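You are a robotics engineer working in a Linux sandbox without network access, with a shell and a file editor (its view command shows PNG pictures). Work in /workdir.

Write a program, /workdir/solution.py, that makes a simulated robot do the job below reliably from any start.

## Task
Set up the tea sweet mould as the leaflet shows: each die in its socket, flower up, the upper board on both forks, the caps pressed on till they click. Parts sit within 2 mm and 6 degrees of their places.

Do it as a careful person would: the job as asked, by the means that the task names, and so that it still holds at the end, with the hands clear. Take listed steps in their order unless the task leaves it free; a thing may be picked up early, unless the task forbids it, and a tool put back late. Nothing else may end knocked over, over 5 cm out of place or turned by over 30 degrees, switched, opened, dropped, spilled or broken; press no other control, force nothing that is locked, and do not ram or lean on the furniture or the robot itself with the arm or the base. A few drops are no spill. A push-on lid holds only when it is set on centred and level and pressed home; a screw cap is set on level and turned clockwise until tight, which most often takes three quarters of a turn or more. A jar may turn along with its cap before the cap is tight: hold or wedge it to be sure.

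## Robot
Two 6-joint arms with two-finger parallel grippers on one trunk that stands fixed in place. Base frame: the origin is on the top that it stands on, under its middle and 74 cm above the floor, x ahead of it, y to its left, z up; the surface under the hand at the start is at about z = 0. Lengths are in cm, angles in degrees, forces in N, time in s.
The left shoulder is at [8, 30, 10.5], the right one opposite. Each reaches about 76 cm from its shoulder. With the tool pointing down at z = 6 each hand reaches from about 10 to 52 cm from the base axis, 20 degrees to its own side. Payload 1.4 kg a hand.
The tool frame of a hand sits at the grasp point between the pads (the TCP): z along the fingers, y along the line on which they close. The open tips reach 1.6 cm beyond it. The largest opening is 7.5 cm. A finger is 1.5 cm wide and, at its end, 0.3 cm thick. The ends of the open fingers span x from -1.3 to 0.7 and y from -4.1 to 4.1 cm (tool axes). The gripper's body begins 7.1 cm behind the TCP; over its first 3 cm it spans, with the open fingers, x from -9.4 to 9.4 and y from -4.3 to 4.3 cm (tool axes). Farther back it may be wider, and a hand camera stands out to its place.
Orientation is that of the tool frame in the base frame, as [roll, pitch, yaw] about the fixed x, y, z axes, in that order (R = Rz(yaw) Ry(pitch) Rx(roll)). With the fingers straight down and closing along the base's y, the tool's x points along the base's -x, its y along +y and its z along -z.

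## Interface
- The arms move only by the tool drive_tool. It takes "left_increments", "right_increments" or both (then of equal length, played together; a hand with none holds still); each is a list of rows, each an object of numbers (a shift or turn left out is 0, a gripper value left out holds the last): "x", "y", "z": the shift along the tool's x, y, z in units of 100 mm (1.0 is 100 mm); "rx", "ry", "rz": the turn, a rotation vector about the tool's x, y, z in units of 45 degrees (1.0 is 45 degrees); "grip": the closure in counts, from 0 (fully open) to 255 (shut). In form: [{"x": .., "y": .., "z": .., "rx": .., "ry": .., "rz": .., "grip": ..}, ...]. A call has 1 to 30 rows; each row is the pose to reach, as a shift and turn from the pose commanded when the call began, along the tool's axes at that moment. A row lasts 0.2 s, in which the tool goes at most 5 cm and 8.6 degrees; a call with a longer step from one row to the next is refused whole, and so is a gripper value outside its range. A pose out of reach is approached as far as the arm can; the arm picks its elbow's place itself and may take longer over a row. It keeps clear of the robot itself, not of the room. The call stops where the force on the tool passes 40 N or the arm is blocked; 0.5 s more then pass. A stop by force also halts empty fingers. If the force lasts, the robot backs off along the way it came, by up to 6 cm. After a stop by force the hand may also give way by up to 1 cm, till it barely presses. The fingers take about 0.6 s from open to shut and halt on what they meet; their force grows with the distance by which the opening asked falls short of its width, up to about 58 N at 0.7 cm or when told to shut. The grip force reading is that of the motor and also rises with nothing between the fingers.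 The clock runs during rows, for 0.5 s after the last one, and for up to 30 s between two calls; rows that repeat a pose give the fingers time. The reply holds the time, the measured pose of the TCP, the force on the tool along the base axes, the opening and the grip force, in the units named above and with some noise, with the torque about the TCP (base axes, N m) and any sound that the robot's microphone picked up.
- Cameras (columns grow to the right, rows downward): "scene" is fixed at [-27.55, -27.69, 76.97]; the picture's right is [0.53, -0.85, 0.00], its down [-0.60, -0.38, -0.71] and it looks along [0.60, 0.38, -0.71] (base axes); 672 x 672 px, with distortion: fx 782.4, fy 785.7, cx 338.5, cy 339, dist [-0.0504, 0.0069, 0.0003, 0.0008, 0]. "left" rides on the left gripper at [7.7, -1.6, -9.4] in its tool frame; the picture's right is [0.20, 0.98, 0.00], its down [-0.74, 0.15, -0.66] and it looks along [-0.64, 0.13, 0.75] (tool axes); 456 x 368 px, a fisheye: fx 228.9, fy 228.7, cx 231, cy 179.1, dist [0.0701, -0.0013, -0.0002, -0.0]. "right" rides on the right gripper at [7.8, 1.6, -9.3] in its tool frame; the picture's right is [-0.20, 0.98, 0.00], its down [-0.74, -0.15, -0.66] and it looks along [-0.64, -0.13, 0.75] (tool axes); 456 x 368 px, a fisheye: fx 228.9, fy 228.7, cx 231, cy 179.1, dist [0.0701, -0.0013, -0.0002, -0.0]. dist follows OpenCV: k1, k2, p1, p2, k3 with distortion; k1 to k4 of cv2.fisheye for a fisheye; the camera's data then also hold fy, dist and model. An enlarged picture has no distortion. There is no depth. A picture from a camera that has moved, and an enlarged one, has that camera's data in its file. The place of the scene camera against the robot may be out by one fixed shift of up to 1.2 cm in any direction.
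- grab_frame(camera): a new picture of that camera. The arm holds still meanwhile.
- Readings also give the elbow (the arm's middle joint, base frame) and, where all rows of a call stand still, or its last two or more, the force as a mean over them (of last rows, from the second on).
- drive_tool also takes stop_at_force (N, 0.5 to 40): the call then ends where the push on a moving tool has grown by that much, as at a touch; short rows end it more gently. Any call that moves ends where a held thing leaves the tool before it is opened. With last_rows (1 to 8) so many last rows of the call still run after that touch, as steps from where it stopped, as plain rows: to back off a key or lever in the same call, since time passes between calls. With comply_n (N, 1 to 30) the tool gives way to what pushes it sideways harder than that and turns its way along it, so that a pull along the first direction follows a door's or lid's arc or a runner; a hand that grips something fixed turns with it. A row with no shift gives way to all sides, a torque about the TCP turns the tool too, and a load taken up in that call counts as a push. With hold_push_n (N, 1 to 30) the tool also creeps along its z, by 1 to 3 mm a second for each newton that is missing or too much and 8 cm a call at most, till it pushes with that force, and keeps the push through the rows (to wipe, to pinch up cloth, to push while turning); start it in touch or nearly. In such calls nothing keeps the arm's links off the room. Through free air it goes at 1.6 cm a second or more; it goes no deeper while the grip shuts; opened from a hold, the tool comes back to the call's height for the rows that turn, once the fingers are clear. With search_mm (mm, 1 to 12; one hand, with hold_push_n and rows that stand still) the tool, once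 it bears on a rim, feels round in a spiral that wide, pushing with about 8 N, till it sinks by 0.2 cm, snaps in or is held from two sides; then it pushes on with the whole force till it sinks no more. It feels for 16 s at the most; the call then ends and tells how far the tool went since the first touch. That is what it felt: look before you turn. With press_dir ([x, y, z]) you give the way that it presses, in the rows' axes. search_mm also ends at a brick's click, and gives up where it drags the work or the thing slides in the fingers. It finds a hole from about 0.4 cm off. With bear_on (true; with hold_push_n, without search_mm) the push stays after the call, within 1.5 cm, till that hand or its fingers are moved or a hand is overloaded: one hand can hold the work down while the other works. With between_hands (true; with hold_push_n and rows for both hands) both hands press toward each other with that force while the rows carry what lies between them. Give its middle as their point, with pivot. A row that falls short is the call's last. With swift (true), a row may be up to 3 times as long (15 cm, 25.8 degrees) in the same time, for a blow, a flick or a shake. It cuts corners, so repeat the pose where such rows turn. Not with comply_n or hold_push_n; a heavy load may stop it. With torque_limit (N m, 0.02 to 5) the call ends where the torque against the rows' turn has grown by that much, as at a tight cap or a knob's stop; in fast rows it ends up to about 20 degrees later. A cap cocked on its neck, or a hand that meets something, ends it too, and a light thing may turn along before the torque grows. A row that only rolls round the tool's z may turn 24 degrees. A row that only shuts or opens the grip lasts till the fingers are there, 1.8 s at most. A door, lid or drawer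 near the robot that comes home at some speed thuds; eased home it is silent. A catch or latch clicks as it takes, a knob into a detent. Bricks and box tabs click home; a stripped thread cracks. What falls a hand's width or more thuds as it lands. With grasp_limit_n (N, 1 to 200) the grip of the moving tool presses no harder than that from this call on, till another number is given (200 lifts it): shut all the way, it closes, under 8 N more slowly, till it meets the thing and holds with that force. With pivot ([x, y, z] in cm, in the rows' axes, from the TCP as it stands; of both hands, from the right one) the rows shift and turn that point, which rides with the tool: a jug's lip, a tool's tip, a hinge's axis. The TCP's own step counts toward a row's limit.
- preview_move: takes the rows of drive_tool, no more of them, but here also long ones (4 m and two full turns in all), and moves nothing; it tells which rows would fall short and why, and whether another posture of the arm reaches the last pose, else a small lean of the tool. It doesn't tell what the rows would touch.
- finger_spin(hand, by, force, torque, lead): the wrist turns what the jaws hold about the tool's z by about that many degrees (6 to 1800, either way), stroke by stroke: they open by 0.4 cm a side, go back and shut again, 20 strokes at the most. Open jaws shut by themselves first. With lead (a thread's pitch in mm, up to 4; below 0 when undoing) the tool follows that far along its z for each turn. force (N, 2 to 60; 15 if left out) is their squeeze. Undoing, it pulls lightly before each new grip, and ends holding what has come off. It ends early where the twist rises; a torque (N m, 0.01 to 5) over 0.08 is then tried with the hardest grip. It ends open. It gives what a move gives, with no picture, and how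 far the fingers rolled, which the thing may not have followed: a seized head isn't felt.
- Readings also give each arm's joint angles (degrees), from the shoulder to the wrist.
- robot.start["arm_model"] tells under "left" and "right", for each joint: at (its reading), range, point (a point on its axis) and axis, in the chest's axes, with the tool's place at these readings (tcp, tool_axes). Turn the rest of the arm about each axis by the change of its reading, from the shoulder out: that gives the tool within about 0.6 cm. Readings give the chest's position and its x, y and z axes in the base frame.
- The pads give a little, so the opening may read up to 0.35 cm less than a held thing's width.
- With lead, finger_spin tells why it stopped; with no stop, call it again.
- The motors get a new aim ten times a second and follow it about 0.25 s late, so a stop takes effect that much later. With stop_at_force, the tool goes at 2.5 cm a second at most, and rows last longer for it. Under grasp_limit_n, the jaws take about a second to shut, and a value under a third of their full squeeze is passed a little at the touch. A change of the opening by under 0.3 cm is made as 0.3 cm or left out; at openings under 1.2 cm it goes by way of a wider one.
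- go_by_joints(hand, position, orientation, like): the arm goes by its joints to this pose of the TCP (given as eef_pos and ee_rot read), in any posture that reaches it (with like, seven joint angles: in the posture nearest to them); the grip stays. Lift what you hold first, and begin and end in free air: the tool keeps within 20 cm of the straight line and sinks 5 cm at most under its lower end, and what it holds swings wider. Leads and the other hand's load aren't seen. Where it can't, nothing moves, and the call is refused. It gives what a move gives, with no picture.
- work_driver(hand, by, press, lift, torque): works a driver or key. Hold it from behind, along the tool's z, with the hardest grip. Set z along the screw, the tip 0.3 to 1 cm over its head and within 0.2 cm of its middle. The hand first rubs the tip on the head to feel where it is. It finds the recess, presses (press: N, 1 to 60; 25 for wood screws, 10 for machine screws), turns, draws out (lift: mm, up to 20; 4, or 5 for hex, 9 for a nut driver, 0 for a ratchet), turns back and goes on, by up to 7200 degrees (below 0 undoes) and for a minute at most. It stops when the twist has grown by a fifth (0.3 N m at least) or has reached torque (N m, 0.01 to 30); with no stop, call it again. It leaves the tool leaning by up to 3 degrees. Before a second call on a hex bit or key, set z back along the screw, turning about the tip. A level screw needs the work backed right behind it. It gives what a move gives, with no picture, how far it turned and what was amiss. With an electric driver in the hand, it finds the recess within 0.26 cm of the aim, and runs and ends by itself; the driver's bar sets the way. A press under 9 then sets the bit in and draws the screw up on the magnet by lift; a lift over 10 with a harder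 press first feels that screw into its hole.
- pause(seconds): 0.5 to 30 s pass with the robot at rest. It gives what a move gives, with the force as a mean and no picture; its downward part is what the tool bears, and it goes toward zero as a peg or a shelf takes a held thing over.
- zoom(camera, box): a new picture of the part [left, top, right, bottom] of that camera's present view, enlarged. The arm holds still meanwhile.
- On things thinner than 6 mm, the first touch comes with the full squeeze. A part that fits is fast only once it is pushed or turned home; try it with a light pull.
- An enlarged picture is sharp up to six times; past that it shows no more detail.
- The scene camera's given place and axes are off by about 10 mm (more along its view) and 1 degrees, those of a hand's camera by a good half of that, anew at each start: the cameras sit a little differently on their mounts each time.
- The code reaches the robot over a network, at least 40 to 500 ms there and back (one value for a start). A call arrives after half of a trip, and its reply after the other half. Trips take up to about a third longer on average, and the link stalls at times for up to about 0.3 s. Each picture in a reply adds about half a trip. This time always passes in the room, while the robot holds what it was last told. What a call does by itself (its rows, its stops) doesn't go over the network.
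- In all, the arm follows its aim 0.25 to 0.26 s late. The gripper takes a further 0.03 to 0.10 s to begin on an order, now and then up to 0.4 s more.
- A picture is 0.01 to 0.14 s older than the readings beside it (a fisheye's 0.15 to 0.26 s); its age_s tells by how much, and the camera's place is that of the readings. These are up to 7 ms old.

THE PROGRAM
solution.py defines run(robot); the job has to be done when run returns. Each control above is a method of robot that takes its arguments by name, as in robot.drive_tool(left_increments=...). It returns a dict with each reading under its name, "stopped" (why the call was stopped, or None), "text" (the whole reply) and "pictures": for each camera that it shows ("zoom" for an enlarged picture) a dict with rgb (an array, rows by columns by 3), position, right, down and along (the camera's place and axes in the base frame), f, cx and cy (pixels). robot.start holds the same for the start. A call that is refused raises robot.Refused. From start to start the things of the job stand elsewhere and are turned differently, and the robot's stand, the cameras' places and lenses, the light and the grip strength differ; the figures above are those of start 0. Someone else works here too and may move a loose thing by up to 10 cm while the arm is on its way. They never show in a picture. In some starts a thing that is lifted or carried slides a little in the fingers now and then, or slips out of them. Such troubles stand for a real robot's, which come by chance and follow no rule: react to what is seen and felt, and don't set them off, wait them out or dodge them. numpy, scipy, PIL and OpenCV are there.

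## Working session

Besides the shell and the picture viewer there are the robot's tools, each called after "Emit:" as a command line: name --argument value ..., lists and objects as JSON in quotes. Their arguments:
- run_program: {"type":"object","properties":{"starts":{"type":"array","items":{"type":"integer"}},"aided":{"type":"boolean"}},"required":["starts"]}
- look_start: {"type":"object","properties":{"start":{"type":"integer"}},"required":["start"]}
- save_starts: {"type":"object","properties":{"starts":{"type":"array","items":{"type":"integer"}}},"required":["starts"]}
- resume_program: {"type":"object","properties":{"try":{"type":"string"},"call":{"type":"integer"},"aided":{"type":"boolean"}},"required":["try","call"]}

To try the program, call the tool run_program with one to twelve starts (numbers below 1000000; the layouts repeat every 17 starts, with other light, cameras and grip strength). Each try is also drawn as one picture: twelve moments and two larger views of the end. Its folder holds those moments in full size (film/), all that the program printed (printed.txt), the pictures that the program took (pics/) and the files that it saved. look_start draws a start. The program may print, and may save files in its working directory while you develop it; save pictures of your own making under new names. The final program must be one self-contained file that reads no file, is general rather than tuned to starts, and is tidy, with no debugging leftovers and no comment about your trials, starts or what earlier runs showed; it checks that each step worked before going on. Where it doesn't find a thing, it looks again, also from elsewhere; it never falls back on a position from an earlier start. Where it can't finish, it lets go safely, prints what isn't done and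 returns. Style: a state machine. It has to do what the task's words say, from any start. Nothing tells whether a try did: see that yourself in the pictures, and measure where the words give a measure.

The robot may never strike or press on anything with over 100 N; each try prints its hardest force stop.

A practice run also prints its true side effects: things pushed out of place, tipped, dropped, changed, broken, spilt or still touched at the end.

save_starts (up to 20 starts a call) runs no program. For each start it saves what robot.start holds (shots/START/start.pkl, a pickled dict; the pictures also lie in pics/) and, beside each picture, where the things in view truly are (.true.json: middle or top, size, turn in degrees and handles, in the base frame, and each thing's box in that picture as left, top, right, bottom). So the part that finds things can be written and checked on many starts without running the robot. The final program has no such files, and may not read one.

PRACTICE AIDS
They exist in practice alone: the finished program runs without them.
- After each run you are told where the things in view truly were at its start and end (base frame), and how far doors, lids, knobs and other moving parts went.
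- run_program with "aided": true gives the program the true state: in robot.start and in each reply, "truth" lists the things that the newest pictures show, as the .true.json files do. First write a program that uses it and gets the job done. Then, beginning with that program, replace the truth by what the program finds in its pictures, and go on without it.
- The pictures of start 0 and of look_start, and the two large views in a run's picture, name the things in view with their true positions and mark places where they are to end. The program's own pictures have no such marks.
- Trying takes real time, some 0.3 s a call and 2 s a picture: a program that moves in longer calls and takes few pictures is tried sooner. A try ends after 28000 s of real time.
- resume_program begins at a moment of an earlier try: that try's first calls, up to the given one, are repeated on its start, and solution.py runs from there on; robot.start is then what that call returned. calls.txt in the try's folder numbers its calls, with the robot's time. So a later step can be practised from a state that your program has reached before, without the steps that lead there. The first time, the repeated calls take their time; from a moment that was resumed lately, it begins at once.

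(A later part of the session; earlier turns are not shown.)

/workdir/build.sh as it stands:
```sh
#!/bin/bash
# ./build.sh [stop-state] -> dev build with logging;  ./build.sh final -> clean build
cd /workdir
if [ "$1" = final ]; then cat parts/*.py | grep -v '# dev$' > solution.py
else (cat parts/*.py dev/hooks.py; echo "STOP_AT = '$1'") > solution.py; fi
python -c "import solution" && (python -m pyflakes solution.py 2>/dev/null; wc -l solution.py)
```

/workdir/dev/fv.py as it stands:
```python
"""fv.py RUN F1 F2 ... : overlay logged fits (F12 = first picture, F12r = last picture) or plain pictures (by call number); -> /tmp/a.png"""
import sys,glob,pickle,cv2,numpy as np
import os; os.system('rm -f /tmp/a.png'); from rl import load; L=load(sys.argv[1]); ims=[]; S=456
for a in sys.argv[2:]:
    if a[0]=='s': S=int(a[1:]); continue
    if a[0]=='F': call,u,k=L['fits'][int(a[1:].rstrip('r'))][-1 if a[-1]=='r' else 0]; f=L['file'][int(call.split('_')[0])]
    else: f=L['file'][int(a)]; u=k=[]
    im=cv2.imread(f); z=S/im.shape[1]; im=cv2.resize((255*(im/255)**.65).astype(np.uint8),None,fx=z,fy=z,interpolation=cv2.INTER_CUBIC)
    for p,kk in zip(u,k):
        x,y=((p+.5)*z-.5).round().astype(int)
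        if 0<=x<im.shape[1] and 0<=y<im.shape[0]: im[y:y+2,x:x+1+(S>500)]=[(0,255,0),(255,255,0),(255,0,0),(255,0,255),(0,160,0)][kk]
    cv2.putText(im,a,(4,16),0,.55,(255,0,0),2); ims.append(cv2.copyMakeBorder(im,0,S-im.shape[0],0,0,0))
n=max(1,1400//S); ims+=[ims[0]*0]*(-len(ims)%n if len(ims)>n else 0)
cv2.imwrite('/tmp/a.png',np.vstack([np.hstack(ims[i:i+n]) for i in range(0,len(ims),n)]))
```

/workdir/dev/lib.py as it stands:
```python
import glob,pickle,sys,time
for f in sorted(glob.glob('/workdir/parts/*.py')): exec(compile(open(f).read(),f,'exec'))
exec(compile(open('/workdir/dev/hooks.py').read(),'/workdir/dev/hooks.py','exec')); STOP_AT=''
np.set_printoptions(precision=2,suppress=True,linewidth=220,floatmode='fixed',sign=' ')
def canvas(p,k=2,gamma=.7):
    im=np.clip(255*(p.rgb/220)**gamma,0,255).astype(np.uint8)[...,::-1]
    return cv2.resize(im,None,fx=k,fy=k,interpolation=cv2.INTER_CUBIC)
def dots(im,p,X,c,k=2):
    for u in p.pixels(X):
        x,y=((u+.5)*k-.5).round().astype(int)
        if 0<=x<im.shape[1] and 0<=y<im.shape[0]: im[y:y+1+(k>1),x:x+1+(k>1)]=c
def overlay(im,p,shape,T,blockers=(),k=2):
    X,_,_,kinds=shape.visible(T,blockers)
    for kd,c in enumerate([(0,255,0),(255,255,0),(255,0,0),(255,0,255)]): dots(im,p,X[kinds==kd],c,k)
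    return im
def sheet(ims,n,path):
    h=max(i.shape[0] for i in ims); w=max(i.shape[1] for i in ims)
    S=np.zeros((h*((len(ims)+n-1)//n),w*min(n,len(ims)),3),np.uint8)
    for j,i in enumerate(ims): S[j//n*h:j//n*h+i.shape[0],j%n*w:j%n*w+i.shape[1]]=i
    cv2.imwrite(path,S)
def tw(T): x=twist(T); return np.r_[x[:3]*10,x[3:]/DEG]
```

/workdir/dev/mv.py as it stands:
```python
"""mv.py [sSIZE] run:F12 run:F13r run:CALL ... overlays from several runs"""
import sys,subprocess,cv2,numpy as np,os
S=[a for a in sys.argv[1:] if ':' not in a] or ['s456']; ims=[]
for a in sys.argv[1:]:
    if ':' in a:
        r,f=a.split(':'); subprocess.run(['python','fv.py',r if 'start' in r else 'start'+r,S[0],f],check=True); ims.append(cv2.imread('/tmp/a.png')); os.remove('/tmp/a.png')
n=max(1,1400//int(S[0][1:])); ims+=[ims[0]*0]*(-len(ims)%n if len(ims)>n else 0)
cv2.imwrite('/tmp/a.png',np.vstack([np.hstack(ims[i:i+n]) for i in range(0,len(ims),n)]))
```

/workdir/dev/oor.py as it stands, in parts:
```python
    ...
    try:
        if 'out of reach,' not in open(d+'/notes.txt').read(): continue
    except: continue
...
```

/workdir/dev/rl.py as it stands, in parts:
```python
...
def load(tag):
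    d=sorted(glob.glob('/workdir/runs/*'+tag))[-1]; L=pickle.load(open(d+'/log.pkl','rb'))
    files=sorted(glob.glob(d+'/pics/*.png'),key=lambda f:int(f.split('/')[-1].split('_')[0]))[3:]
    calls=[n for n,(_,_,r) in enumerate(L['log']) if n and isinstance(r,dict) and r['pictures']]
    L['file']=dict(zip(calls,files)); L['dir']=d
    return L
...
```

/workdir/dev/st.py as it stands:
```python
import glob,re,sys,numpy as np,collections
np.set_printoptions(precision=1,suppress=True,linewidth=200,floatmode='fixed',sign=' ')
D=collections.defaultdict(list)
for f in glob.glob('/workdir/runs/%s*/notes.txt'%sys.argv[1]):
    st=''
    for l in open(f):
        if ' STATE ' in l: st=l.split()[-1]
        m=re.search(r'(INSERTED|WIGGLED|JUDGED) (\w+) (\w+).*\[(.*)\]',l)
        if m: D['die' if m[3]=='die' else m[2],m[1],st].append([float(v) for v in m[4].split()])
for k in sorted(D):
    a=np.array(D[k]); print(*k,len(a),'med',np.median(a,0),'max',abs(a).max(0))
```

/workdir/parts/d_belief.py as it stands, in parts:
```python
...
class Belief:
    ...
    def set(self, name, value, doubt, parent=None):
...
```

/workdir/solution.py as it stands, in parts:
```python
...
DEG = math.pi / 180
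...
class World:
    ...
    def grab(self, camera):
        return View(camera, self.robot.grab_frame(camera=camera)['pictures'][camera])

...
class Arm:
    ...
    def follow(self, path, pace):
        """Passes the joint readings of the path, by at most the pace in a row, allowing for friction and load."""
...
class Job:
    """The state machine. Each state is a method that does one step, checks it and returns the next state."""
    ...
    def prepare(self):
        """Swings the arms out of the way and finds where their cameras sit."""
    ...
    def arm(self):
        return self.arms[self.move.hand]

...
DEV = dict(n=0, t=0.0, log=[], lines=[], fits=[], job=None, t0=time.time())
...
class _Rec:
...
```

Emit:
run_program --starts '[31,32,15,4,40,41,42,45]'

```text
start 31: the program ran to its end; ended at 638 s after 483 calls; force stops 0; side effects: none; picture: runs/020_start31/film.png
truly, at the start (base frame, cm): lower die board middle [37.0, -22.0, 4.3], turned -52.0 degrees; round sweet die middle [14.3, -14.9, 2.0], turned -103.0 degrees; square sweet die middle [39.6, -9.7, 2.0], turned -7.0 degrees; oval sweet die middle [23.3, 9.5, 2.0], turned -30.0 degrees; hexagonal sweet die middle [11.8, -4.3, 2.0], turned -12.0 degrees; diamond sweet die middle [21.3, -22.1, 2.0], turned 25.0 degrees; upper cup board middle [22.4, -41.8, 1.2], turned 21.0 degrees; spacer fork middle [54.6, -30.4, 0.8], turned -84.0 degrees; spacer fork middle [49.9, -20.9, 0.8], turned -146.0 degrees; red post cap middle [47.0, -41.1, 1.1], turned -141.0 degrees; red post cap middle [69.3, -36.8, 1.1], turned -143.0 degrees; sweet mould leaflet middle [62.2, -9.9, 13.3], turned -55.0 degrees
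truly, at the end (base frame, cm): lower die board middle [37.0, -22.0, 4.3], turned -52.0 degrees; round sweet die middle [31.0, -14.5, 4.6], turned -119.0 degrees; square sweet die middle [34.0, -18.3, 4.6], turned 39.0 degrees; oval sweet die middle [37.0, -22.1, 4.6], turned -52.0 degrees; hexagonal sweet die middle [40.0, -25.8, 4.6], turned -52.0 degrees; diamond sweet die middle [42.9, -29.6, 4.6], turned -51.0 degrees; upper cup board middle [37.0, -22.0, 6.4], turned -52.0 degrees; spacer fork middle [46.9, -34.5, 4.4], turned -52.0 degrees; spacer fork middle [27.1, -9.6, 4.4], turned 129.0 degrees; red post cap middle [28.1, -10.8, 8.7], turned -58.0 degrees; red post cap middle [45.8, -33.3, 8.7], turned -146.0 degrees

start 32: the program ran to its end; ended at 926 s after 642 calls; force stops 0; side effects: none; picture: runs/020_start32/film.png
truly, at the start (base frame, cm): lower die board middle [48.7, -12.3, 4.3], turned -47.0 degrees; round sweet die middle [17.6, -27.6, 2.0], turned 85.0 degrees; square sweet die middle [35.2, 6.8, 2.0], turned 89.0 degrees; oval sweet die middle [37.0, 13.2, 2.0], turned -146.0 degrees; hexagonal sweet die middle [16.2, -11.3, 2.0], turned -100.0 degrees; diamond sweet die middle [47.0, -24.4, 2.0], turned 117.0 degrees; upper cup board middle [35.0, -23.2, 1.2], turned -46.0 degrees; spacer fork middle [49.8, -42.6, 0.8], turned -159.0 degrees; spacer fork middle [40.0, -55.3, 0.8], turned -112.0 degrees; red post cap middle [53.6, -48.6, 1.1], turned 16.0 degrees; red post cap middle [34.5, -36.5, 1.1], turned 19.0 degrees; sweet mould leaflet middle [64.9, -3.2, 13.3], turned -53.0 degrees
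truly, at the end (base frame, cm): lower die board middle [48.2, -12.5, 4.3], turned -50.0 degrees; round sweet die middle [42.1, -5.1, 4.6], turned -118.0 degrees; square sweet die middle [45.1, -8.8, 4.6], turned 40.0 degrees; oval sweet die middle [48.2, -12.5, 4.6], turned 130.0 degrees; hexagonal sweet die middle [51.3, -16.2, 4.6], turned -110.0 degrees; diamond sweet die middle [54.3, -19.9, 4.6], turned 130.0 degrees; upper cup board middle [48.1, -12.5, 6.4], turned -50.0 degrees; spacer fork middle [58.3, -24.7, 4.4], turned -52.0 degrees; spacer fork middle [38.0, -0.2, 4.4], turned 130.0 degrees; red post cap middle [57.3, -23.5, 8.7], turned 49.0 degrees; red post cap middle [39.0, -1.5, 8.7], turned 51.0 degrees

start 15: the program ran to its end; ended at 550 s after 479 calls; force stops 0; side effects: none; picture: runs/020_start15/film.png
truly, at the start (base frame, cm): lower die board middle [48.7, -12.3, 4.3], turned -47.0 degrees; round sweet die middle [17.6, -27.6, 2.0], turned 85.0 degrees; square sweet die middle [35.2, 6.8, 2.0], turned 89.0 degrees; oval sweet die middle [37.0, 13.2, 2.0], turned -146.0 degrees; hexagonal sweet die middle [16.2, -11.3, 2.0], turned -100.0 degrees; diamond sweet die middle [47.0, -24.4, 2.0], turned 117.0 degrees; upper cup board middle [35.0, -23.2, 1.2], turned -46.0 degrees; spacer fork middle [49.8, -42.6, 0.8], turned -159.0 degrees; spacer fork middle [40.0, -55.3, 0.8], turned -112.0 degrees; red post cap middle [53.6, -48.6, 1.1], turned 16.0 degrees; red post cap middle [34.5, -36.5, 1.1], turned 19.0 degrees; sweet mould leaflet middle [64.9, -3.2, 13.3], turned -53.0 degrees
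truly, at the end (base frame, cm): lower die board middle [47.9, -12.3, 4.3], turned -51.0 degrees; round sweet die middle [41.8, -4.9, 4.6], turned -118.0 degrees; square sweet die middle [44.8, -8.6, 4.6], turned 39.0 degrees; oval sweet die middle [47.9, -12.3, 4.6], turned 130.0 degrees; hexagonal sweet die middle [50.9, -16.0, 4.6], turned 9.0 degrees; diamond sweet die middle [54.0, -19.7, 4.6], turned 129.0 degrees; upper cup board middle [47.8, -12.3, 6.4], turned -51.0 degrees; spacer fork middle [57.9, -24.6, 4.4], turned -52.0 degrees; spacer fork middle [37.8, -0.1, 4.4], turned 129.0 degrees; red post cap middle [56.9, -23.4, 8.7], turned 46.0 degrees; red post cap middle [38.8, -1.2, 8.7], turned 65.0 degrees

start 4: the program ran to its end; ended at 734 s after 500 calls; force stops 0; side effects: none; picture: runs/020_start4/film.png
truly, at the start (base frame, cm): lower die board middle [36.4, 0.8, 4.3], turned -100.0 degrees; round sweet die middle [7.0, 16.4, 2.0], turned 130.0 degrees; square sweet die middle [33.3, 38.3, 2.0], turned 87.0 degrees; oval sweet die middle [51.7, 16.1, 2.0], turned -147.0 degrees; hexagonal sweet die middle [12.4, 4.7, 2.0], turned -74.0 degrees; diamond sweet die middle [16.1, -7.7, 2.0], turned 112.0 degrees; upper cup board middle [23.4, -0.9, 1.2], turned -85.0 degrees; spacer fork middle [26.5, -39.5, 0.8], turned 9.0 degrees; spacer fork middle [41.6, -24.2, 0.8], turned -88.0 degrees; red post cap middle [47.2, -34.8, 1.1], turned -19.0 degrees; red post cap middle [12.7, -17.2, 1.1], turned 98.0 degrees; sweet mould leaflet middle [61.9, -9.2, 13.3], turned -84.0 degrees
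truly, at the end (base frame, cm): lower die board middle [36.4, 0.8, 4.3], turned -100.0 degrees; round sweet die middle [38.1, 10.3, 4.6], turned 170.0 degrees; square sweet die middle [37.3, 5.6, 4.6], turned 80.0 degrees; oval sweet die middle [36.4, 0.8, 4.6], turned -101.0 degrees; hexagonal sweet die middle [35.6, -3.9, 4.6], turned -160.0 degrees; diamond sweet die middle [34.8, -8.6, 4.6], turned 80.0 degrees; upper cup board middle [36.4, 0.8, 6.4], turned -100.0 degrees; spacer fork middle [39.2, 16.4, 4.4], turned 80.0 degrees; spacer fork middle [33.8, -14.8, 4.4], turned -100.0 degrees; red post cap middle [34.0, -13.3, 8.7], turned -14.0 degrees; red post cap middle [38.9, 14.9, 8.7], turned -62.0 degrees

start 40: the program ran to its end; ended at 591 s after 459 calls; force stops 0; side effects: none; picture: runs/020_start40/film.png
truly, at the start (base frame, cm): lower die board middle [40.9, 14.8, 4.3], turned -120.0 degrees; round sweet die middle [69.4, 31.5, 2.0], turned 46.0 degrees; square sweet die middle [43.8, 45.9, 2.0], turned -162.0 degrees; oval sweet die middle [52.4, 49.6, 2.0], turned 146.0 degrees; hexagonal sweet die middle [56.9, 30.0, 2.0], turned 163.0 degrees; diamond sweet die middle [45.4, 2.0, 2.0], turned 85.0 degrees; upper cup board middle [25.3, 30.3, 1.2], turned -98.0 degrees; spacer fork middle [42.8, -7.4, 0.8], turned 130.0 degrees; spacer fork middle [15.9, 4.0, 0.8], turned -54.0 degrees; red post cap middle [14.5, -18.3, 1.1], turned 31.0 degrees; red post cap middle [36.1, -17.6, 1.1], turned -40.0 degrees; sweet mould leaflet middle [65.5, 0.0, 13.3], turned -119.0 degrees
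truly, at the end (base frame, cm): lower die board middle [40.9, 14.8, 4.3], turned -120.0 degrees; round sweet die middle [45.7, 23.1, 4.6], turned -8.0 degrees; square sweet die middle [43.3, 19.0, 4.6], turned 150.0 degrees; oval sweet die middle [40.9, 14.8, 4.6], turned 60.0 degrees; hexagonal sweet die middle [38.5, 10.7, 4.6], turned 120.0 degrees; diamond sweet die middle [36.0, 6.5, 4.6], turned 60.0 degrees; upper cup board middle [40.9, 14.8, 6.4], turned -120.0 degrees; spacer fork middle [48.8, 28.6, 4.4], turned 60.0 degrees; spacer fork middle [33.0, 1.1, 4.4], turned -120.0 degrees; red post cap middle [48.0, 27.2, 8.7], turned 101.0 degrees; red post cap middle [33.7, 2.5, 8.7], turned -11.0 degrees

start 41: the program ran to its end; ended at 896 s after 700 calls; force stops 0; side effects: none; picture: runs/020_start41/film.png
truly, at the start (base frame, cm): lower die board middle [45.2, -20.9, 4.3], turned 123.0 degrees; round sweet die middle [29.4, 4.2, 2.0], turned 80.0 degrees; square sweet die middle [23.7, 8.8, 2.0], turned 152.0 degrees; oval sweet die middle [13.5, -25.1, 2.0], turned -50.0 degrees; hexagonal sweet die middle [17.6, -5.4, 2.0], turned 46.0 degrees; diamond sweet die middle [38.2, 5.7, 2.0], turned 32.0 degrees; upper cup board middle [29.6, -25.9, 1.2], turned -70.0 degrees; spacer fork middle [53.6, -14.1, 0.8], turned 128.0 degrees; spacer fork middle [60.3, -42.1, 0.8], turned 69.0 degrees; red post cap middle [46.9, -37.2, 1.1], turned 136.0 degrees; red post cap middle [38.1, -54.1, 1.1], turned -24.0 degrees; sweet mould leaflet middle [65.7, -4.5, 13.3], turned -46.0 degrees
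truly, at the end (base frame, cm): lower die board middle [45.1, -20.8, 4.3], turned 123.0 degrees; round sweet die middle [50.3, -28.9, 4.6], turned 55.0 degrees; square sweet die middle [47.7, -24.9, 4.6], turned 123.0 degrees; oval sweet die middle [45.1, -20.8, 4.6], turned -58.0 degrees; hexagonal sweet die middle [42.5, -16.8, 4.6], turned 3.0 degrees; diamond sweet die middle [39.9, -12.8, 4.6], turned 123.0 degrees; upper cup board middle [45.1, -20.9, 6.4], turned 123.0 degrees; spacer fork middle [36.5, -7.5, 4.4], turned 122.0 degrees; spacer fork middle [53.7, -34.2, 4.4], turned -58.0 degrees; red post cap middle [52.8, -32.9, 8.7], turned 97.0 degrees; red post cap middle [37.3, -8.8, 8.7], turned 45.0 degrees

start 42: the program ran to its end; ended at 698 s after 504 calls; force stops 0; side effects: none; picture: runs/020_start42/film.png
truly, at the start (base frame, cm): lower die board middle [36.4, -9.4, 4.3], turned -51.0 degrees; square sweet die middle [13.1, 4.9, 2.0], turned 73.0 degrees; oval sweet die middle [19.4, 27.1, 2.0], turned 171.0 degrees; hexagonal sweet die middle [27.3, 27.1, 2.0], turned -150.0 degrees; diamond sweet die middle [5.9, -7.4, 2.0], turned -141.0 degrees; upper cup board middle [26.2, -16.3, 1.2], turned -58.0 degrees; spacer fork middle [17.5, -27.7, 0.8], turned 130.0 degrees; spacer fork middle [45.1, -53.8, 0.8], turned 134.0 degrees; red post cap middle [33.4, -41.5, 1.1], turned -135.0 degrees; red post cap middle [54.7, -35.5, 1.1], turned -155.0 degrees; sweet mould leaflet middle [49.1, 9.2, 13.3], turned -54.0 degrees
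truly, at the end (base frame, cm): lower die board middle [36.3, -9.4, 4.3], turned -51.0 degrees; round sweet die middle [30.4, -1.9, 4.6], turned -141.0 degrees; square sweet die middle [33.4, -5.6, 4.6], turned 39.0 degrees; oval sweet die middle [36.3, -9.4, 4.6], turned 129.0 degrees; hexagonal sweet die middle [39.3, -13.1, 4.6], turned -112.0 degrees; diamond sweet die middle [42.3, -16.9, 4.6], turned 129.0 degrees; upper cup board middle [36.3, -9.4, 6.4], turned -51.0 degrees; spacer fork middle [46.3, -21.7, 4.4], turned -51.0 degrees; spacer fork middle [26.4, 3.0, 4.4], turned 129.0 degrees; red post cap middle [27.4, 1.8, 8.7], turned -57.0 degrees; red post cap middle [45.3, -20.5, 8.7], turned -144.0 degrees

start 45: the program ran to its end; ended at 639 s after 479 calls; force stops 0; side effects: none; picture: runs/020_start45/film.png
truly, at the start (base frame, cm): lower die board middle [35.4, 1.4, 4.3], turned -95.0 degrees; round sweet die middle [14.4, 35.1, 2.0], turned 103.0 degrees; square sweet die middle [38.0, 25.4, 2.0], turned -75.0 degrees; oval sweet die middle [14.3, 18.8, 2.0], turned 174.0 degrees; hexagonal sweet die middle [26.5, 40.7, 2.0], turned 41.0 degrees; diamond sweet die middle [14.1, 5.4, 2.0], turned -78.0 degrees; upper cup board middle [26.6, 1.3, 1.2], turned -95.0 degrees; spacer fork middle [45.9, 4.7, 0.8], turned 99.0 degrees; spacer fork middle [40.9, -22.6, 0.8], turned 46.0 degrees; red post cap middle [26.9, -19.8, 1.1], turned 143.0 degrees; red post cap middle [24.6, -31.5, 1.1], turned 75.0 degrees; sweet mould leaflet middle [61.9, -0.9, 13.3], turned -102.0 degrees
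truly, at the end (base frame, cm): lower die board middle [35.4, 1.4, 4.3], turned -95.0 degrees; round sweet die middle [36.1, 10.9, 4.6], turned 108.0 degrees; square sweet die middle [35.8, 6.1, 4.6], turned -95.0 degrees; oval sweet die middle [35.4, 1.3, 4.6], turned 86.0 degrees; hexagonal sweet die middle [35.0, -3.4, 4.6], turned -95.0 degrees; diamond sweet die middle [34.6, -8.2, 4.6], turned -95.0 degrees; upper cup board middle [35.4, 1.3, 6.4], turned -94.0 degrees; spacer fork middle [36.6, 17.2, 4.4], turned 85.0 degrees; spacer fork middle [34.1, -14.4, 4.4], turned -95.0 degrees; red post cap middle [34.3, -12.9, 8.7], turned 119.0 degrees; red post cap middle [36.5, 15.6, 8.7], turned 175.0 degrees
```

```bash
cd /workdir; ./s 020; python dev/st.py 020
```

```text
020_start4 500 734s END cpu 56.89 wall 744.47 | tbl 1 wig 2 ins 10 mov 3 gone 0 press [] OK
      69 the diamond die is not where it was 
020_start15 479 550s END cpu 62.53 wall 696.91 | tbl 0 wig 3 ins 10 mov 7 gone 0 press [] OK
      86 the hexagonal die is not where it was 
020_start31 483 638s END cpu 51.30 wall 724.26 | tbl 0 wig 1 ins 10 mov 3 gone 0 press [] OK
      38 stopped in row 23 (left hand): the arm was blocked; the commanded pos 
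020_start32 642 926s END cpu 81.43 wall 952.25 | tbl 4 wig 2 ins 10 mov 5 gone 1 press [] OK
      373 the fork 1 sits badly in the fingers 
020_start40 459 591s END cpu 50.84 wall 666.27 | tbl 1 wig 2 ins 10 mov 5 gone 0 press [] OK
020_start41 700 896s END cpu 81.76 wall 995.44 | tbl 2 wig 6 ins 10 mov 6 gone 0 press [] OK
      260 the oval die is not where it was | 457 the fork by the round die doesn't go in 
020_start42 504 698s END cpu 62.09 wall 736.95 | tbl 1 wig 2 ins 10 mov 1 gone 0 press [] OK
      191 a pose was out of reach 
020_start45 479 639s END cpu 60.17 wall 678.06 | tbl 1 wig 0 ins 10 mov 2 gone 0 press [] OK
cap INSERTED insert 16 med [ 0.2 -0.1  1.2 -0.2 -0.1  0.0] max [ 1.0  1.2  8.6  1.4  0.6  0.3]
cap JUDGED inspect 16 med [ 0.3 -0.1 -0.1 -0.1 -0.1 -0.2] max [ 0.8  0.7  0.1  0.1  0.1  0.9]
cap JUDGED release 16 med [ 0.2  0.1 -0.1 -0.2 -0.2 -0.1] max [ 1.2  1.1  0.5  2.2  1.3  0.9]
cap WIGGLED insert 1 med [-0.1 -0.4  2.1 -3.4  1.5 -0.3] max [ 0.1  0.4  2.1  3.4  1.5  0.3]
die INSERTED insert 40 med [-0.2 -0.2  0.9  0.1  0.0  0.0] max [ 1.0  0.9  9.1  0.5  0.9  0.3]
die JUDGED inspect 65 med [-0.1  0.0  0.1  0.0  0.0 -0.1] max [ 0.7  1.0  0.1  0.1  0.1  0.6]
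die JUDGED release 40 med [-0.2 -0.2  0.9  0.0  0.1 -0.1] max [ 1.2  1.1  1.5  0.9  0.6  0.4]
die WIGGLED insert 8 med [-0.3 -1.1  0.8 -0.1 -0.1 -0.2] max [ 1.3  1.3  1.2  0.8  0.5  0.4]
fork INSERTED insert 16 med [ 0.5 -0.1  0.5 -0.1 -0.1  0.0] max [ 0.9  3.5  5.2  0.4  0.5  0.4]
fork JUDGED inspect 50 med [ 0.5  0.1  0.1  0.0 -0.1  0.0] max [ 1.5  0.8  0.1  0.1  0.1  1.3]
fork JUDGED release 16 med [ 0.3 -0.2  0.6  0.0 -0.2  0.1] max [ 1.1  2.1  1.6  0.8  0.5  1.2]
fork WIGGLED insert 7 med [ 0.9 -0.8 50.5  0.2  0.4 -0.5] max [  3.1   4.1  51.2   4.1   2.2   2.2]
upper INSERTED insert 8 med [ 0.0 -0.2  0.0  0.1 -0.1 -0.1] max [ 1.2  1.4  0.8  0.3  0.4  0.3]
upper JUDGED inspect 32 med [-0.1 -0.2 -0.1  0.0  0.0  0.0] max [ 0.6  0.8  0.1  0.1  0.1  0.2]
upper JUDGED release 8 med [-0.1 -0.2 -0.3  0.1  0.0  0.0] max [ 1.1  1.4  0.7  0.3  0.1  0.2]
upper WIGGLED insert 2 med [ 0.6  1.1  7.2  0.0 -0.2  0.0] max [ 1.6  1.8  7.6  1.1  1.5  0.1]
```

```bash
cd /workdir; ./n 31 | awk '$1>=26 && $1<=44' | grep -v "identify\|track" | cut -c1-220; ./n 42 | awk '$1>=180 && $1<=200' | grep -v "identify\|track" | cut -c1-200;  ./n 41 | awk '$1>=372 && $1<=460' | grep -v "nudge" | cut -c1-125 | head -60
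```

```text
30 41s   first fork 2 left F22 q0.67 p0.00 e26 s25 [-0.5 0.5 -0.5 0.3 -0.1 -0.1]
35 46s travel left 5 [60.0 -22.0 98.0 80.0 0.0 0.0]
36 54s REPLY {'stopped': 'stopped in row 23 (left hand): the arm was blocked; the commanded pose is now the measured one', 'the left forearm leant on something, up to 19 N': '', 'stops so far': 1, 'stopped in row 23 (lef
37 61s REPLY {'stops so far': 1}
38 64s REPLY {'stops so far': 1}
38 64s SETBACK stopped in row 23 (left hand): the arm was blocked; the commanded pose is now the measured one
38 64s STATE recover
38 64s STATE survey
39 68s REPLY {'stops so far': 1}
41 68s   first fork 2 left F43 q0.66 p0.00 e24 s26 [-0.1 0.6 0.0 -0.0 -0.2 0.1]
42 72s REPLY {'stops so far': 1}
182 264s JUDGED oval die True 0.22 [-0.3 -0.7 0.4 -0.5 0.0 -0.4]
182 264s STATE choose
182 264s PLAN diamond die right 8.66 diamond die 25.00
182 264s STATE approach
183 266s travel right 3 [92.0 -25.4 134.0 43.6 -0.5 -0.2]
191 277s REPLY {'right hand out of reach, approached as far as the arm can': "row 7 (row 7: the arm would meet the robot's body; short by 0.3 cm and 0.0 degrees)"}
191 277s SETBACK a pose was out of reach
191 277s STATE recover
196 286s STATE choose
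196 286s STATE inspect
200 291s JUDGED round die True 0.09 [-0.2 0.3 0.1 0.1 0.1 0.1]
373 499s track lower board right 2.25 F228 q0.82 p0.66 e173 s31 [-0.4 0.9 0.2 0.4 0.1 0.3]
373 499s track fork 2 right 1.10 F229 q0.79 p0.00 e18 s46 [-0.1 -0.6 0.3 0.0 0.4 0.6]
375 499s track lower board left 1.23 F230 q0.84 p0.60 e333 s13 [-0.1 -0.2 0.5 0.1 -0.0 -0.1]
375 499s   first fork 2 left F231 q0.56 p0.00 e19 s40 [0.1 1.0 -0.7 0.3 -0.7 -0.3]
375 499s track fork 2 left 2.56 F232 q0.57 p0.00 e19 s40 [1.7 1.1 -1.7 0.5 -0.9 -0.2]
377 499s track lower board scene 2.05 F233 q0.84 p0.46 e116 s5 [0.2 -0.4 0.8 -0.0 0.1 -0.0]
377 499s align 0.18 [0.8 1.4 -1.2 0.2 -0.2 -0.3]
380 503s track lower board right 2.20 F234 q0.81 p0.64 e175 s31 [0.4 0.4 -0.3 0.4 -0.0 0.3]
380 503s track fork 2 right 1.26 F235 q0.79 p0.00 e18 s47 [-0.1 -0.7 0.3 0.1 0.4 0.5]
382 503s track lower board left 1.11 F236 q0.84 p0.59 e333 s13 [0.1 -0.0 0.4 -0.1 -0.1 -0.1]
382 503s   first fork 2 left F237 q0.57 p0.00 e18 s40 [0.1 0.3 -0.1 0.6 -0.4 -0.1]
382 503s track fork 2 left 1.02 F238 q0.57 p0.00 e18 s40 [1.0 0.3 -0.6 0.6 -0.5 -0.0]
384 503s track lower board scene 1.47 F239 q0.84 p0.47 e117 s5 [0.2 -0.2 0.7 0.0 0.1 0.0]
384 503s align 0.05 [0.2 0.4 0.2 0.2 -0.1 -0.0]
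387 507s track lower board right 1.78 F240 q0.78 p0.59 e172 s30 [0.7 0.5 0.0 -0.1 -0.1 0.3]
387 507s track fork 2 right 1.21 F241 q0.78 p0.00 e18 s46 [-0.2 -0.7 0.4 0.1 0.4 0.5]
389 507s track lower board left 0.81 F242 q0.83 p0.60 e333 s13 [0.0 0.1 0.2 0.1 -0.0 -0.1]
389 507s   first fork 2 left F243 q0.59 p0.00 e18 s40 [0.0 0.0 -0.3 0.2 -0.5 -0.0]
389 507s track fork 2 left 1.41 F244 q0.59 p0.00 e18 s40 [1.8 0.1 -1.4 0.4 -0.8 -0.0]
391 507s track lower board scene 1.21 F245 q0.83 p0.48 e116 s5 [0.2 -0.2 0.6 0.0 0.1 0.0]
391 507s sunk fork by the round die [5.2 1.4 51.0 0.9 -0.5 0.1]
394 516s track lower board right 4.33 F246 q0.80 p0.64 e175 s31 [0.2 1.5 -1.7 0.5 -0.0 0.2]
394 516s track fork 2 right 1.25 F247 q0.78 p0.00 e18 s46 [-0.1 -0.6 0.4 0.2 0.4 0.5]
396 516s track lower board left 1.08 F248 q0.84 p0.61 e333 s13 [0.1 0.1 0.4 0.2 -0.0 -0.0]
396 516s   first fork 2 left F249 q0.58 p0.00 e18 s40 [0.2 0.2 0.1 0.3 -0.4 0.1]
396 516s track fork 2 left 1.13 F250 q0.58 p0.00 e18 s40 [1.9 0.3 -0.9 0.4 -0.7 0.1]
398 516s track lower board scene 1.07 F251 q0.83 p0.46 e116 s5 [0.1 -0.2 0.6 -0.0 0.1 0.0]
398 516s WIGGLED fork by the round die [2.7 0.1 50.5 1.0 0.1 -0.7]
402 522s track lower board right 3.37 F252 q0.80 p0.64 e176 s31 [0.1 -0.5 1.0 0.2 0.1 0.2]
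402 522s track fork 2 right 1.15 F253 q0.78 p0.00 e18 s46 [-0.1 -0.7 0.3 0.1 0.3 0.3]
404 522s track lower board left 1.59 F254 q0.88 p0.64 e281 s14 [-0.2 -0.1 0.8 -0.2 -0.0 0.2]
404 522s track fork 2 left 1.74 F255 q0.77 p0.00 e15 s42 [-0.4 0.3 -0.2 -0.8 -0.0 0.6]
406 522s track lower board scene 0.98 F256 q0.90 p0.47 e116 s5 [0.0 -0.2 0.5 -0.1 0.1 -0.0]
410 528s track lower board right 1.69 F257 q0.80 p0.63 e177 s31 [0.2 0.7 0.2 0.3 -0.0 0.2]
410 528s track fork 2 right 1.31 F258 q0.78 p0.00 e18 s47 [-0.2 -0.8 0.4 0.0 0.5 0.4]
412 528s track lower board left 1.29 F259 q0.89 p0.63 e281 s14 [0.1 0.1 0.4 -0.2 -0.1 0.1]
412 528s track fork 2 left 1.88 F260 q0.75 p0.00 e15 s42 [-0.5 0.3 0.2 -0.9 -0.3 0.2]
414 528s track lower board scene 0.98 F261 q0.90 p0.46 e116 s5 [0.0 -0.2 0.5 -0.2 0.1 -0.0]
414 528s align 0.03 [-0.3 -0.1 -0.1 -0.1 0.1 -0.0]
417 532s track lower board right 1.58 F262 q0.80 p0.63 e174 s31 [-0.1 0.6 -0.4 0.3 0.0 0.2]
417 532s track fork 2 right 1.44 F263 q0.78 p0.00 e18 s46 [-0.2 -0.7 0.4 0.4 0.4 0.3]
419 532s track lower board left 1.24 F264 q0.89 p0.63 e281 s14 [0.1 0.1 0.3 -0.2 -0.1 0.1]
419 532s track fork 2 left 1.18 F265 q0.75 p0.00 e15 s42 [-0.3 0.2 0.1 -0.6 0.0 0.3]
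421 532s track lower board scene 0.90 F266 q0.90 p0.47 e116 s5 [0.0 -0.2 0.4 -0.1 0.1 0.0]
421 532s sunk fork by the round die [3.8 0.1 50.9 0.5 -0.4 0.0]
424 540s track lower board right 4.00 F267 q0.79 p0.63 e176 s31 [0.4 1.3 -1.2 0.2 -0.2 0.1]
424 540s track fork 2 right 1.59 F268 q0.80 p0.00 e18 s46 [-0.2 -0.9 0.5 0.1 0.5 0.5]
426 540s track lower board left 1.02 F269 q0.89 p0.64 e281 s14 [0.1 0.1 0.3 -0.2 -0.0 0.0]
426 540s track fork 2 left 1.59 F270 q0.73 p0.00 e15 s42 [-0.1 0.1 0.4 -0.7 -0.0 0.2]
428 540s track lower board scene 0.93 F271 q0.90 p0.48 e115 s5 [0.0 -0.1 0.5 -0.2 0.1 -0.0]
428 540s WIGGLED fork by the round die [2.2 -0.8 50.6 0.3 0.2 -0.5]
432 546s track lower board right 2.92 F272 q0.81 p0.66 e176 s31 [0.2 -0.3 0.9 0.2 0.1 0.3]
432 546s track fork 2 right 1.35 F273 q0.80 p0.00 e18 s47 [-0.2 -0.8 0.3 0.3 0.3 0.4]
434 546s track lower board left 2.12 F274 q0.84 p0.64 e338 s13 [0.5 0.2 -0.2 0.3 0.1 -0.1]
434 546s track fork 2 left 1.35 F275 q0.71 p0.00 e14 s38 [-0.5 0.3 -0.4 0.6 0.7 0.1]
436 546s track lower board scene 0.77 F276 q0.85 p0.44 e116 s5 [0.1 0.0 0.5 -0.1 0.1 -0.0]
439 550s track lower board right 1.66 F277 q0.80 p0.64 e176 s30 [0.2 0.5 0.1 0.3 0.1 0.2]
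439 550s track fork 2 right 1.16 F278 q0.78 p0.00 e18 s46 [-0.2 -0.7 0.4 0.0 0.3 0.3]
441 550s track lower board left 1.35 F279 q0.84 p0.62 e339 s13 [-0.0 0.1 0.1 0.1 0.2 -0.1]
441 550s track fork 2 left 1.21 F280 q0.70 p0.00 e14 s38 [-0.4 0.4 -0.2 0.3 0.5 0.2]
```

```bash
cd /workdir; ./n 41 | grep -E "fork 2|identify fork" | awk '$1<370' | cut -c1-125; ./n 31 | awk '$1<=36' | grep -E "leaflet|travel|STATE" | cut -c1-150; cd dev; python cm.py start31 left 25 38; python mv.py s340 41:F229 41:F255
```

```text
18 19s identify fork scene rival 0.22 [54.5 -13.5 -0.0] 124.14 0.00 F7 q0.86 p0.00 e26 s27 [-4.9 -0.7 -3.3 -0.0 -0.3 3.4]
22 19s identify fork scene rival 0.20 [10.2 -48.7 -0.0] 136.55 0.00 F11 q0.33 p0.00 e26 s31 [-5.1 1.9 0.2 0.4 -0.3 -10.0]
34 41s identify fork left rival 0.32 [60.7 -41.6 0.0] -117.93 0.00 F23 q0.73 p0.00 e24 s27 [-0.5 2.8 -0.8 0.3 -0.1 7.2]
332 444s PLAN fork 2 right 7.61 fork by the round die 30.01
336 451s track fork 2 right 2.69 F209 q0.82 p0.00 e24 s53 [0.2 -1.5 1.4 1.0 -0.2 0.3]
339 453s track fork 2 right 2.17 F210 q0.81 p0.00 e24 s53 [-0.1 -0.3 1.1 1.0 -0.2 0.1]
341 456s track fork 2 right 1.75 F211 q0.77 p0.00 e24 s19 [0.1 0.3 -0.2 1.2 -0.2 0.1]
347 463s track fork 2 right 0.81 F212 q0.82 p0.00 e18 s55 [0.7 -0.8 1.1 0.3 0.0 1.0]
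350 468s track fork 2 right 0.70 F214 q0.80 p0.00 e18 s47 [-0.2 -0.4 0.1 -0.4 0.2 0.2]
353 471s track fork 2 right 0.35 F216 q0.78 p0.00 e18 s46 [-0.1 -0.2 0.1 -0.2 0.1 0.1]
356 474s track fork 2 right 0.22 F218 q0.80 p0.00 e18 s46 [-0.1 0.0 -0.0 0.1 -0.0 0.1]
359 480s track fork 2 right 0.14 F221 q0.78 p0.00 e18 s46 [-0.0 -0.0 0.0 0.1 0.0 0.1]
364 492s track fork 2 right 0.26 F223 q0.79 p0.00 e18 s46 [-0.1 -0.1 0.0 -0.0 0.2 0.2]
366 492s   first fork 2 left F225 q0.67 p0.00 e16 s39 [0.1 1.6 -1.2 0.1 -0.7 -1.1]
366 492s track fork 2 left 3.30 F226 q0.67 p0.00 e16 s39 [0.1 1.6 -1.2 0.1 -0.7 -1.1]
0 0s STATE prepare
12 19s STATE survey
13 19s identify leaflet scene rival 0 [59.7 -9.1 0.0] -56.25 0.00 F2 q0.97 p0.00 e126 s7 [7.4 -1.6 -4.8 -3.8 -0.2 0.8]
26 41s track leaflet left 2.53 F15 q0.96 p0.00 e70 s7 [-5.1 1.2 0.2 0.5 0.7 0.4]
35 46s travel left 5 [60.0 -22.0 98.0 80.0 0.0 0.0]
25 29 q [-38.0   1.6 103.7  36.9  37.4 -93.7] lead [-0.1  0.1  0.4 -0.4  0.2 -0.2] p [28.5 -4.8 22.2] dp [-0.1 -0.1 -0.2] F [-1  1  0] 
31 10 q [ -39.5   51.7   44.4   69.6   35.6 -107.7] lead [-0.1  0.8 -0.9  0.6 -0.2 -0.1] p [ 39.0 -14.2  12.6] dp [ 0.0 -0.1 -0.3] F [-2  1  1] 
36 30 q [  9.4   7.6  60.2  72.0  30.4 -51.7] lead [ 29.9 -22.2  29.1   6.0 -23.7  45.5] p [ 44.1  24.8  34.4] dp [-17.6  18.9  -9.3] F [ 2  2  3] !
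37 30 q [-29.6  40.3  48.6  68.9  42.2 -98.6] lead [ 0.1  0.8 -1.1  0.7 -0.3  0.4] p [42.7 -7.5 21.8] dp [ 0.2  0.0 -0.3] F [-1  2  0] 
38 14 q [ -39.6   52.4   43.0   69.9   35.7 -107.9] lead [ 0.0 -0.4  1.2 -0.2 -0.3  0.1] p [ 39.1 -14.4  12.8] dp [-0.2  0.2 -0.3] F [ 1 -1  0] 
```

View /tmp/a.png

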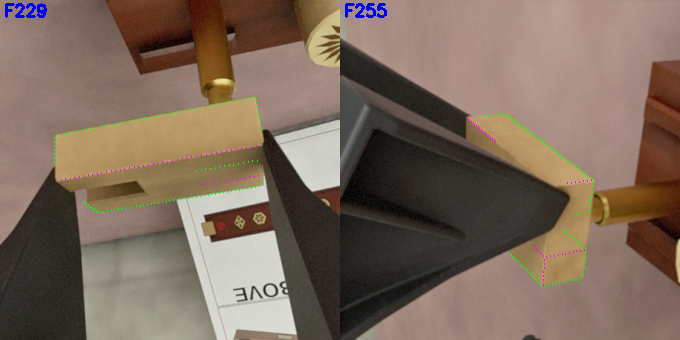

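```bash
cd /workdir; ls runs/020_start31/film; cd dev; python - <<'E'
from lib import *
L=pickle.load(open('../runs/020_start31/log.pkl','rb')); print(L['log'][36][2]['text'][:900])
f=sorted(glob.glob('../runs/020_start31/film/*'))
sheet([cv2.resize(cv2.imread(x),None,fx=.8,fy=.8) for x in (f[1],f[-1],'../runs/020_start31/pics/000_scene.png')],3,'/tmp/a.png')
E
```

```text
00_0s.png
01_41s.png
02_68s.png
03_105s.png
04_153s.png
05_214s.png
06_270s.png
07_381s.png
08_471s.png
09_499s.png
10_557s.png
11_638s.png
time: 54.0
left_eef_pos: [44.1, 24.75, 34.41]
left_ee_rot: [-131.5, 5.5, -127.8]
left_contact_force: [2.4, 1.5, 2.9]
left_moment: [0.0, 0.04, -0.03]
left_finger_gap: 7.5
left_grasp_force: 0.1
left_joint angles: [-9.4, 7.6, 0.0, 60.3, 72.0, 59.5, 51.6]
left_elbow: [11.4, 30.9, 36.7]
right_eef_pos: [16.1, -47.32, 23.0]
right_ee_rot: [179.7, 23.9, 119.7]
right_contact_force: [-0.3, 0.0, 1.2]
right_moment: [-0.01, 0.03, 0.09]
right_finger_gap: 7.5
right_grasp_force: 0.0
right_joint angles: [-60.0, -22.1, 0.0, 98.1, 80.2, 89.8, 0.3]
right_elbow: [2.0, -23.09, 35.01]
left joints allow a turn about the tool's z of: [180.0, -60.0]
the left forearm leant on something, up to 19 N
chest position: [0.0, -0.02, 10.5]
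chest axes: [[1.0, 0.0, 0.0], [0.0, 1.0, 0.0], [0.0, 0.0, 1.0]]
stops so far: 1
stopped in row 23 (left hand): the arm was blocked; the commanded pose is now the measured one
```

View /tmp/a.png

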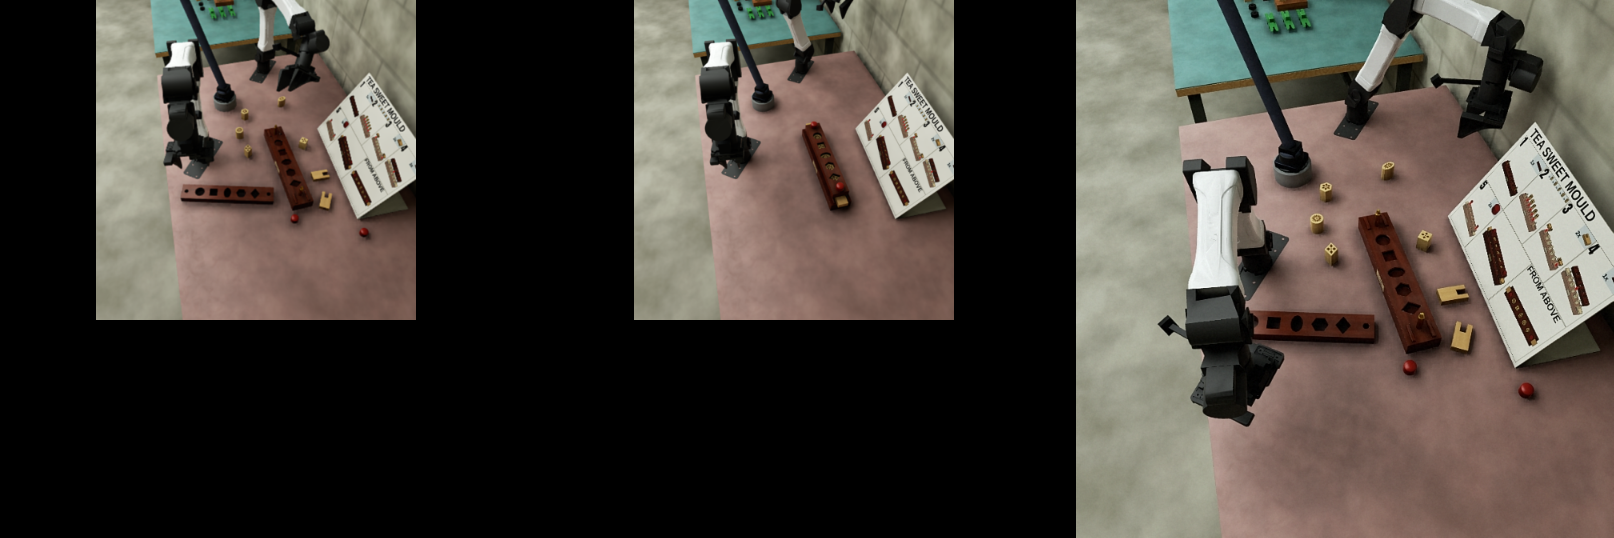

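```bash
cd /workdir/dev; python - <<'E'
from lib import *
ims=[]; seen=set()
for d in ['../runs/020_start31']+sorted(glob.glob('../runs/020*')+glob.glob('../runs/018*')+glob.glob('../runs/015*'))[::-1]:
    s=int(d.split('start')[1])
    if s%17 in seen or not glob.glob(d+'/pics/*'): continue
    seen.add(s%17); l=[x for x in open(d+'/notes.txt') if 'identify leaflet' in x][0]; yaw=float(l.split(']')[1].split()[0]); h='left' if yaw>-90 else 'right'
    im=cv2.imread(sorted(glob.glob(d+'/pics/0[0-9][0-9]_%s.png'%h))[1])[::-1,::-1][:200]; im=cv2.resize(im,None,fx=.75,fy=.75); cv2.putText(im,'%d %.0f'%(s,yaw),(3,140),0,.5,(0,0,255),2); ims.append(im)
sheet(ims,4,'/tmp/a.png')
E
```

```text
(no output)
```

View /tmp/a.png

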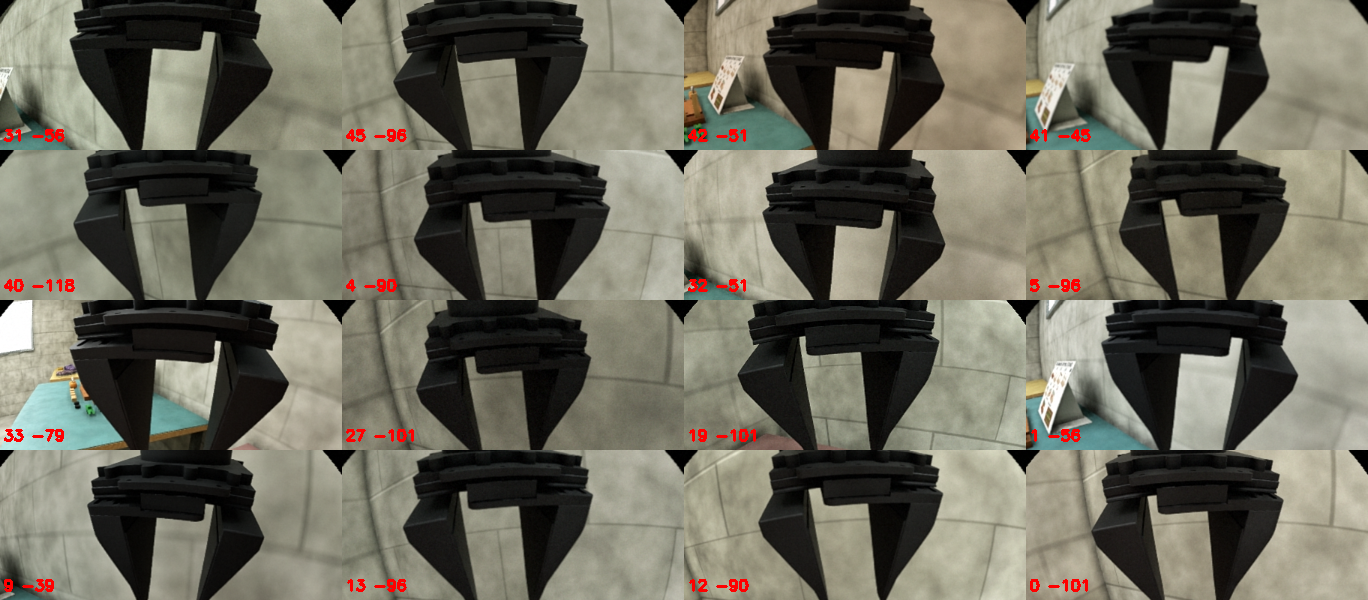

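```bash
cd /workdir; cat > dev/exp8.py <<'E'


def run(robot):
    job=Job(_Rec(robot)); DEV['job']=job; job.prepare(); w=job.world; arm=job.arms['right']
    for q in ((0,-22,98,25,0,0),(45,-22,98,25,0,0),(45,-22,98,25,0,100),(-20,10,66,25,-70,-100)):
        arm.follow([arm.q,np.array(q)*DEG],3.8); w.grab('right')
    pickle.dump({'log':DEV['log']},open('log.pkl','wb'))
E
./build.sh; cat dev/exp8.py >> solution.py
```

```text
2185 solution.py
```

Emit:
run_program --starts '[31]'

```text
start 31: the program ran to its end; ended at 44 s after 21 calls; force stops 0; side effects: none; picture: runs/021_start31/film.png
truly, at the start (base frame, cm): lower die board middle [37.0, -22.0, 4.3], turned -52.0 degrees; round sweet die middle [14.3, -14.9, 2.0], turned -103.0 degrees; square sweet die middle [39.6, -9.7, 2.0], turned -7.0 degrees; oval sweet die middle [23.3, 9.5, 2.0], turned -30.0 degrees; hexagonal sweet die middle [11.8, -4.3, 2.0], turned -12.0 degrees; diamond sweet die middle [21.3, -22.1, 2.0], turned 25.0 degrees; upper cup board middle [22.4, -41.8, 1.2], turned 21.0 degrees; spacer fork middle [54.6, -30.4, 0.8], turned -84.0 degrees; spacer fork middle [49.9, -20.9, 0.8], turned -146.0 degrees; red post cap middle [47.0, -41.1, 1.1], turned -141.0 degrees; red post cap middle [69.3, -36.8, 1.1], turned -143.0 degrees; sweet mould leaflet middle [62.2, -9.9, 13.3], turned -55.0 degrees
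truly, at the end (base frame, cm): lower die board middle [37.0, -22.0, 4.3], turned -52.0 degrees; round sweet die middle [14.3, -14.9, 2.0], turned -103.0 degrees; square sweet die middle [39.6, -9.7, 2.0], turned -7.0 degrees; oval sweet die middle [23.3, 9.5, 2.0], turned -30.0 degrees; hexagonal sweet die middle [11.8, -4.3, 2.0], turned -12.0 degrees; diamond sweet die middle [21.3, -22.1, 2.0], turned 25.0 degrees; upper cup board middle [22.4, -41.8, 1.2], turned 21.0 degrees; spacer fork middle [54.6, -30.4, 0.8], turned -84.0 degrees; spacer fork middle [49.9, -20.9, 0.8], turned -146.0 degrees; red post cap middle [47.0, -41.1, 1.1], turned -141.0 degrees; red post cap middle [69.3, -36.8, 1.1], turned -143.0 degrees; sweet mould leaflet middle [62.2, -9.9, 13.3], turned -55.0 degrees
```

```bash
cd /workdir/dev; python - <<'E'
from lib import *
f=sorted(glob.glob('../runs/021*/pics/*right.png'))[-4:]; print(f); sheet([cv2.resize(cv2.imread(x),None,fx=1.25,fy=1.25) for x in f],2,'/tmp/a.png')
E
```

```text
['../runs/021_start31/pics/017_right.png', '../runs/021_start31/pics/019_right.png', '../runs/021_start31/pics/022_right.png', '../runs/021_start31/pics/026_right.png']
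```

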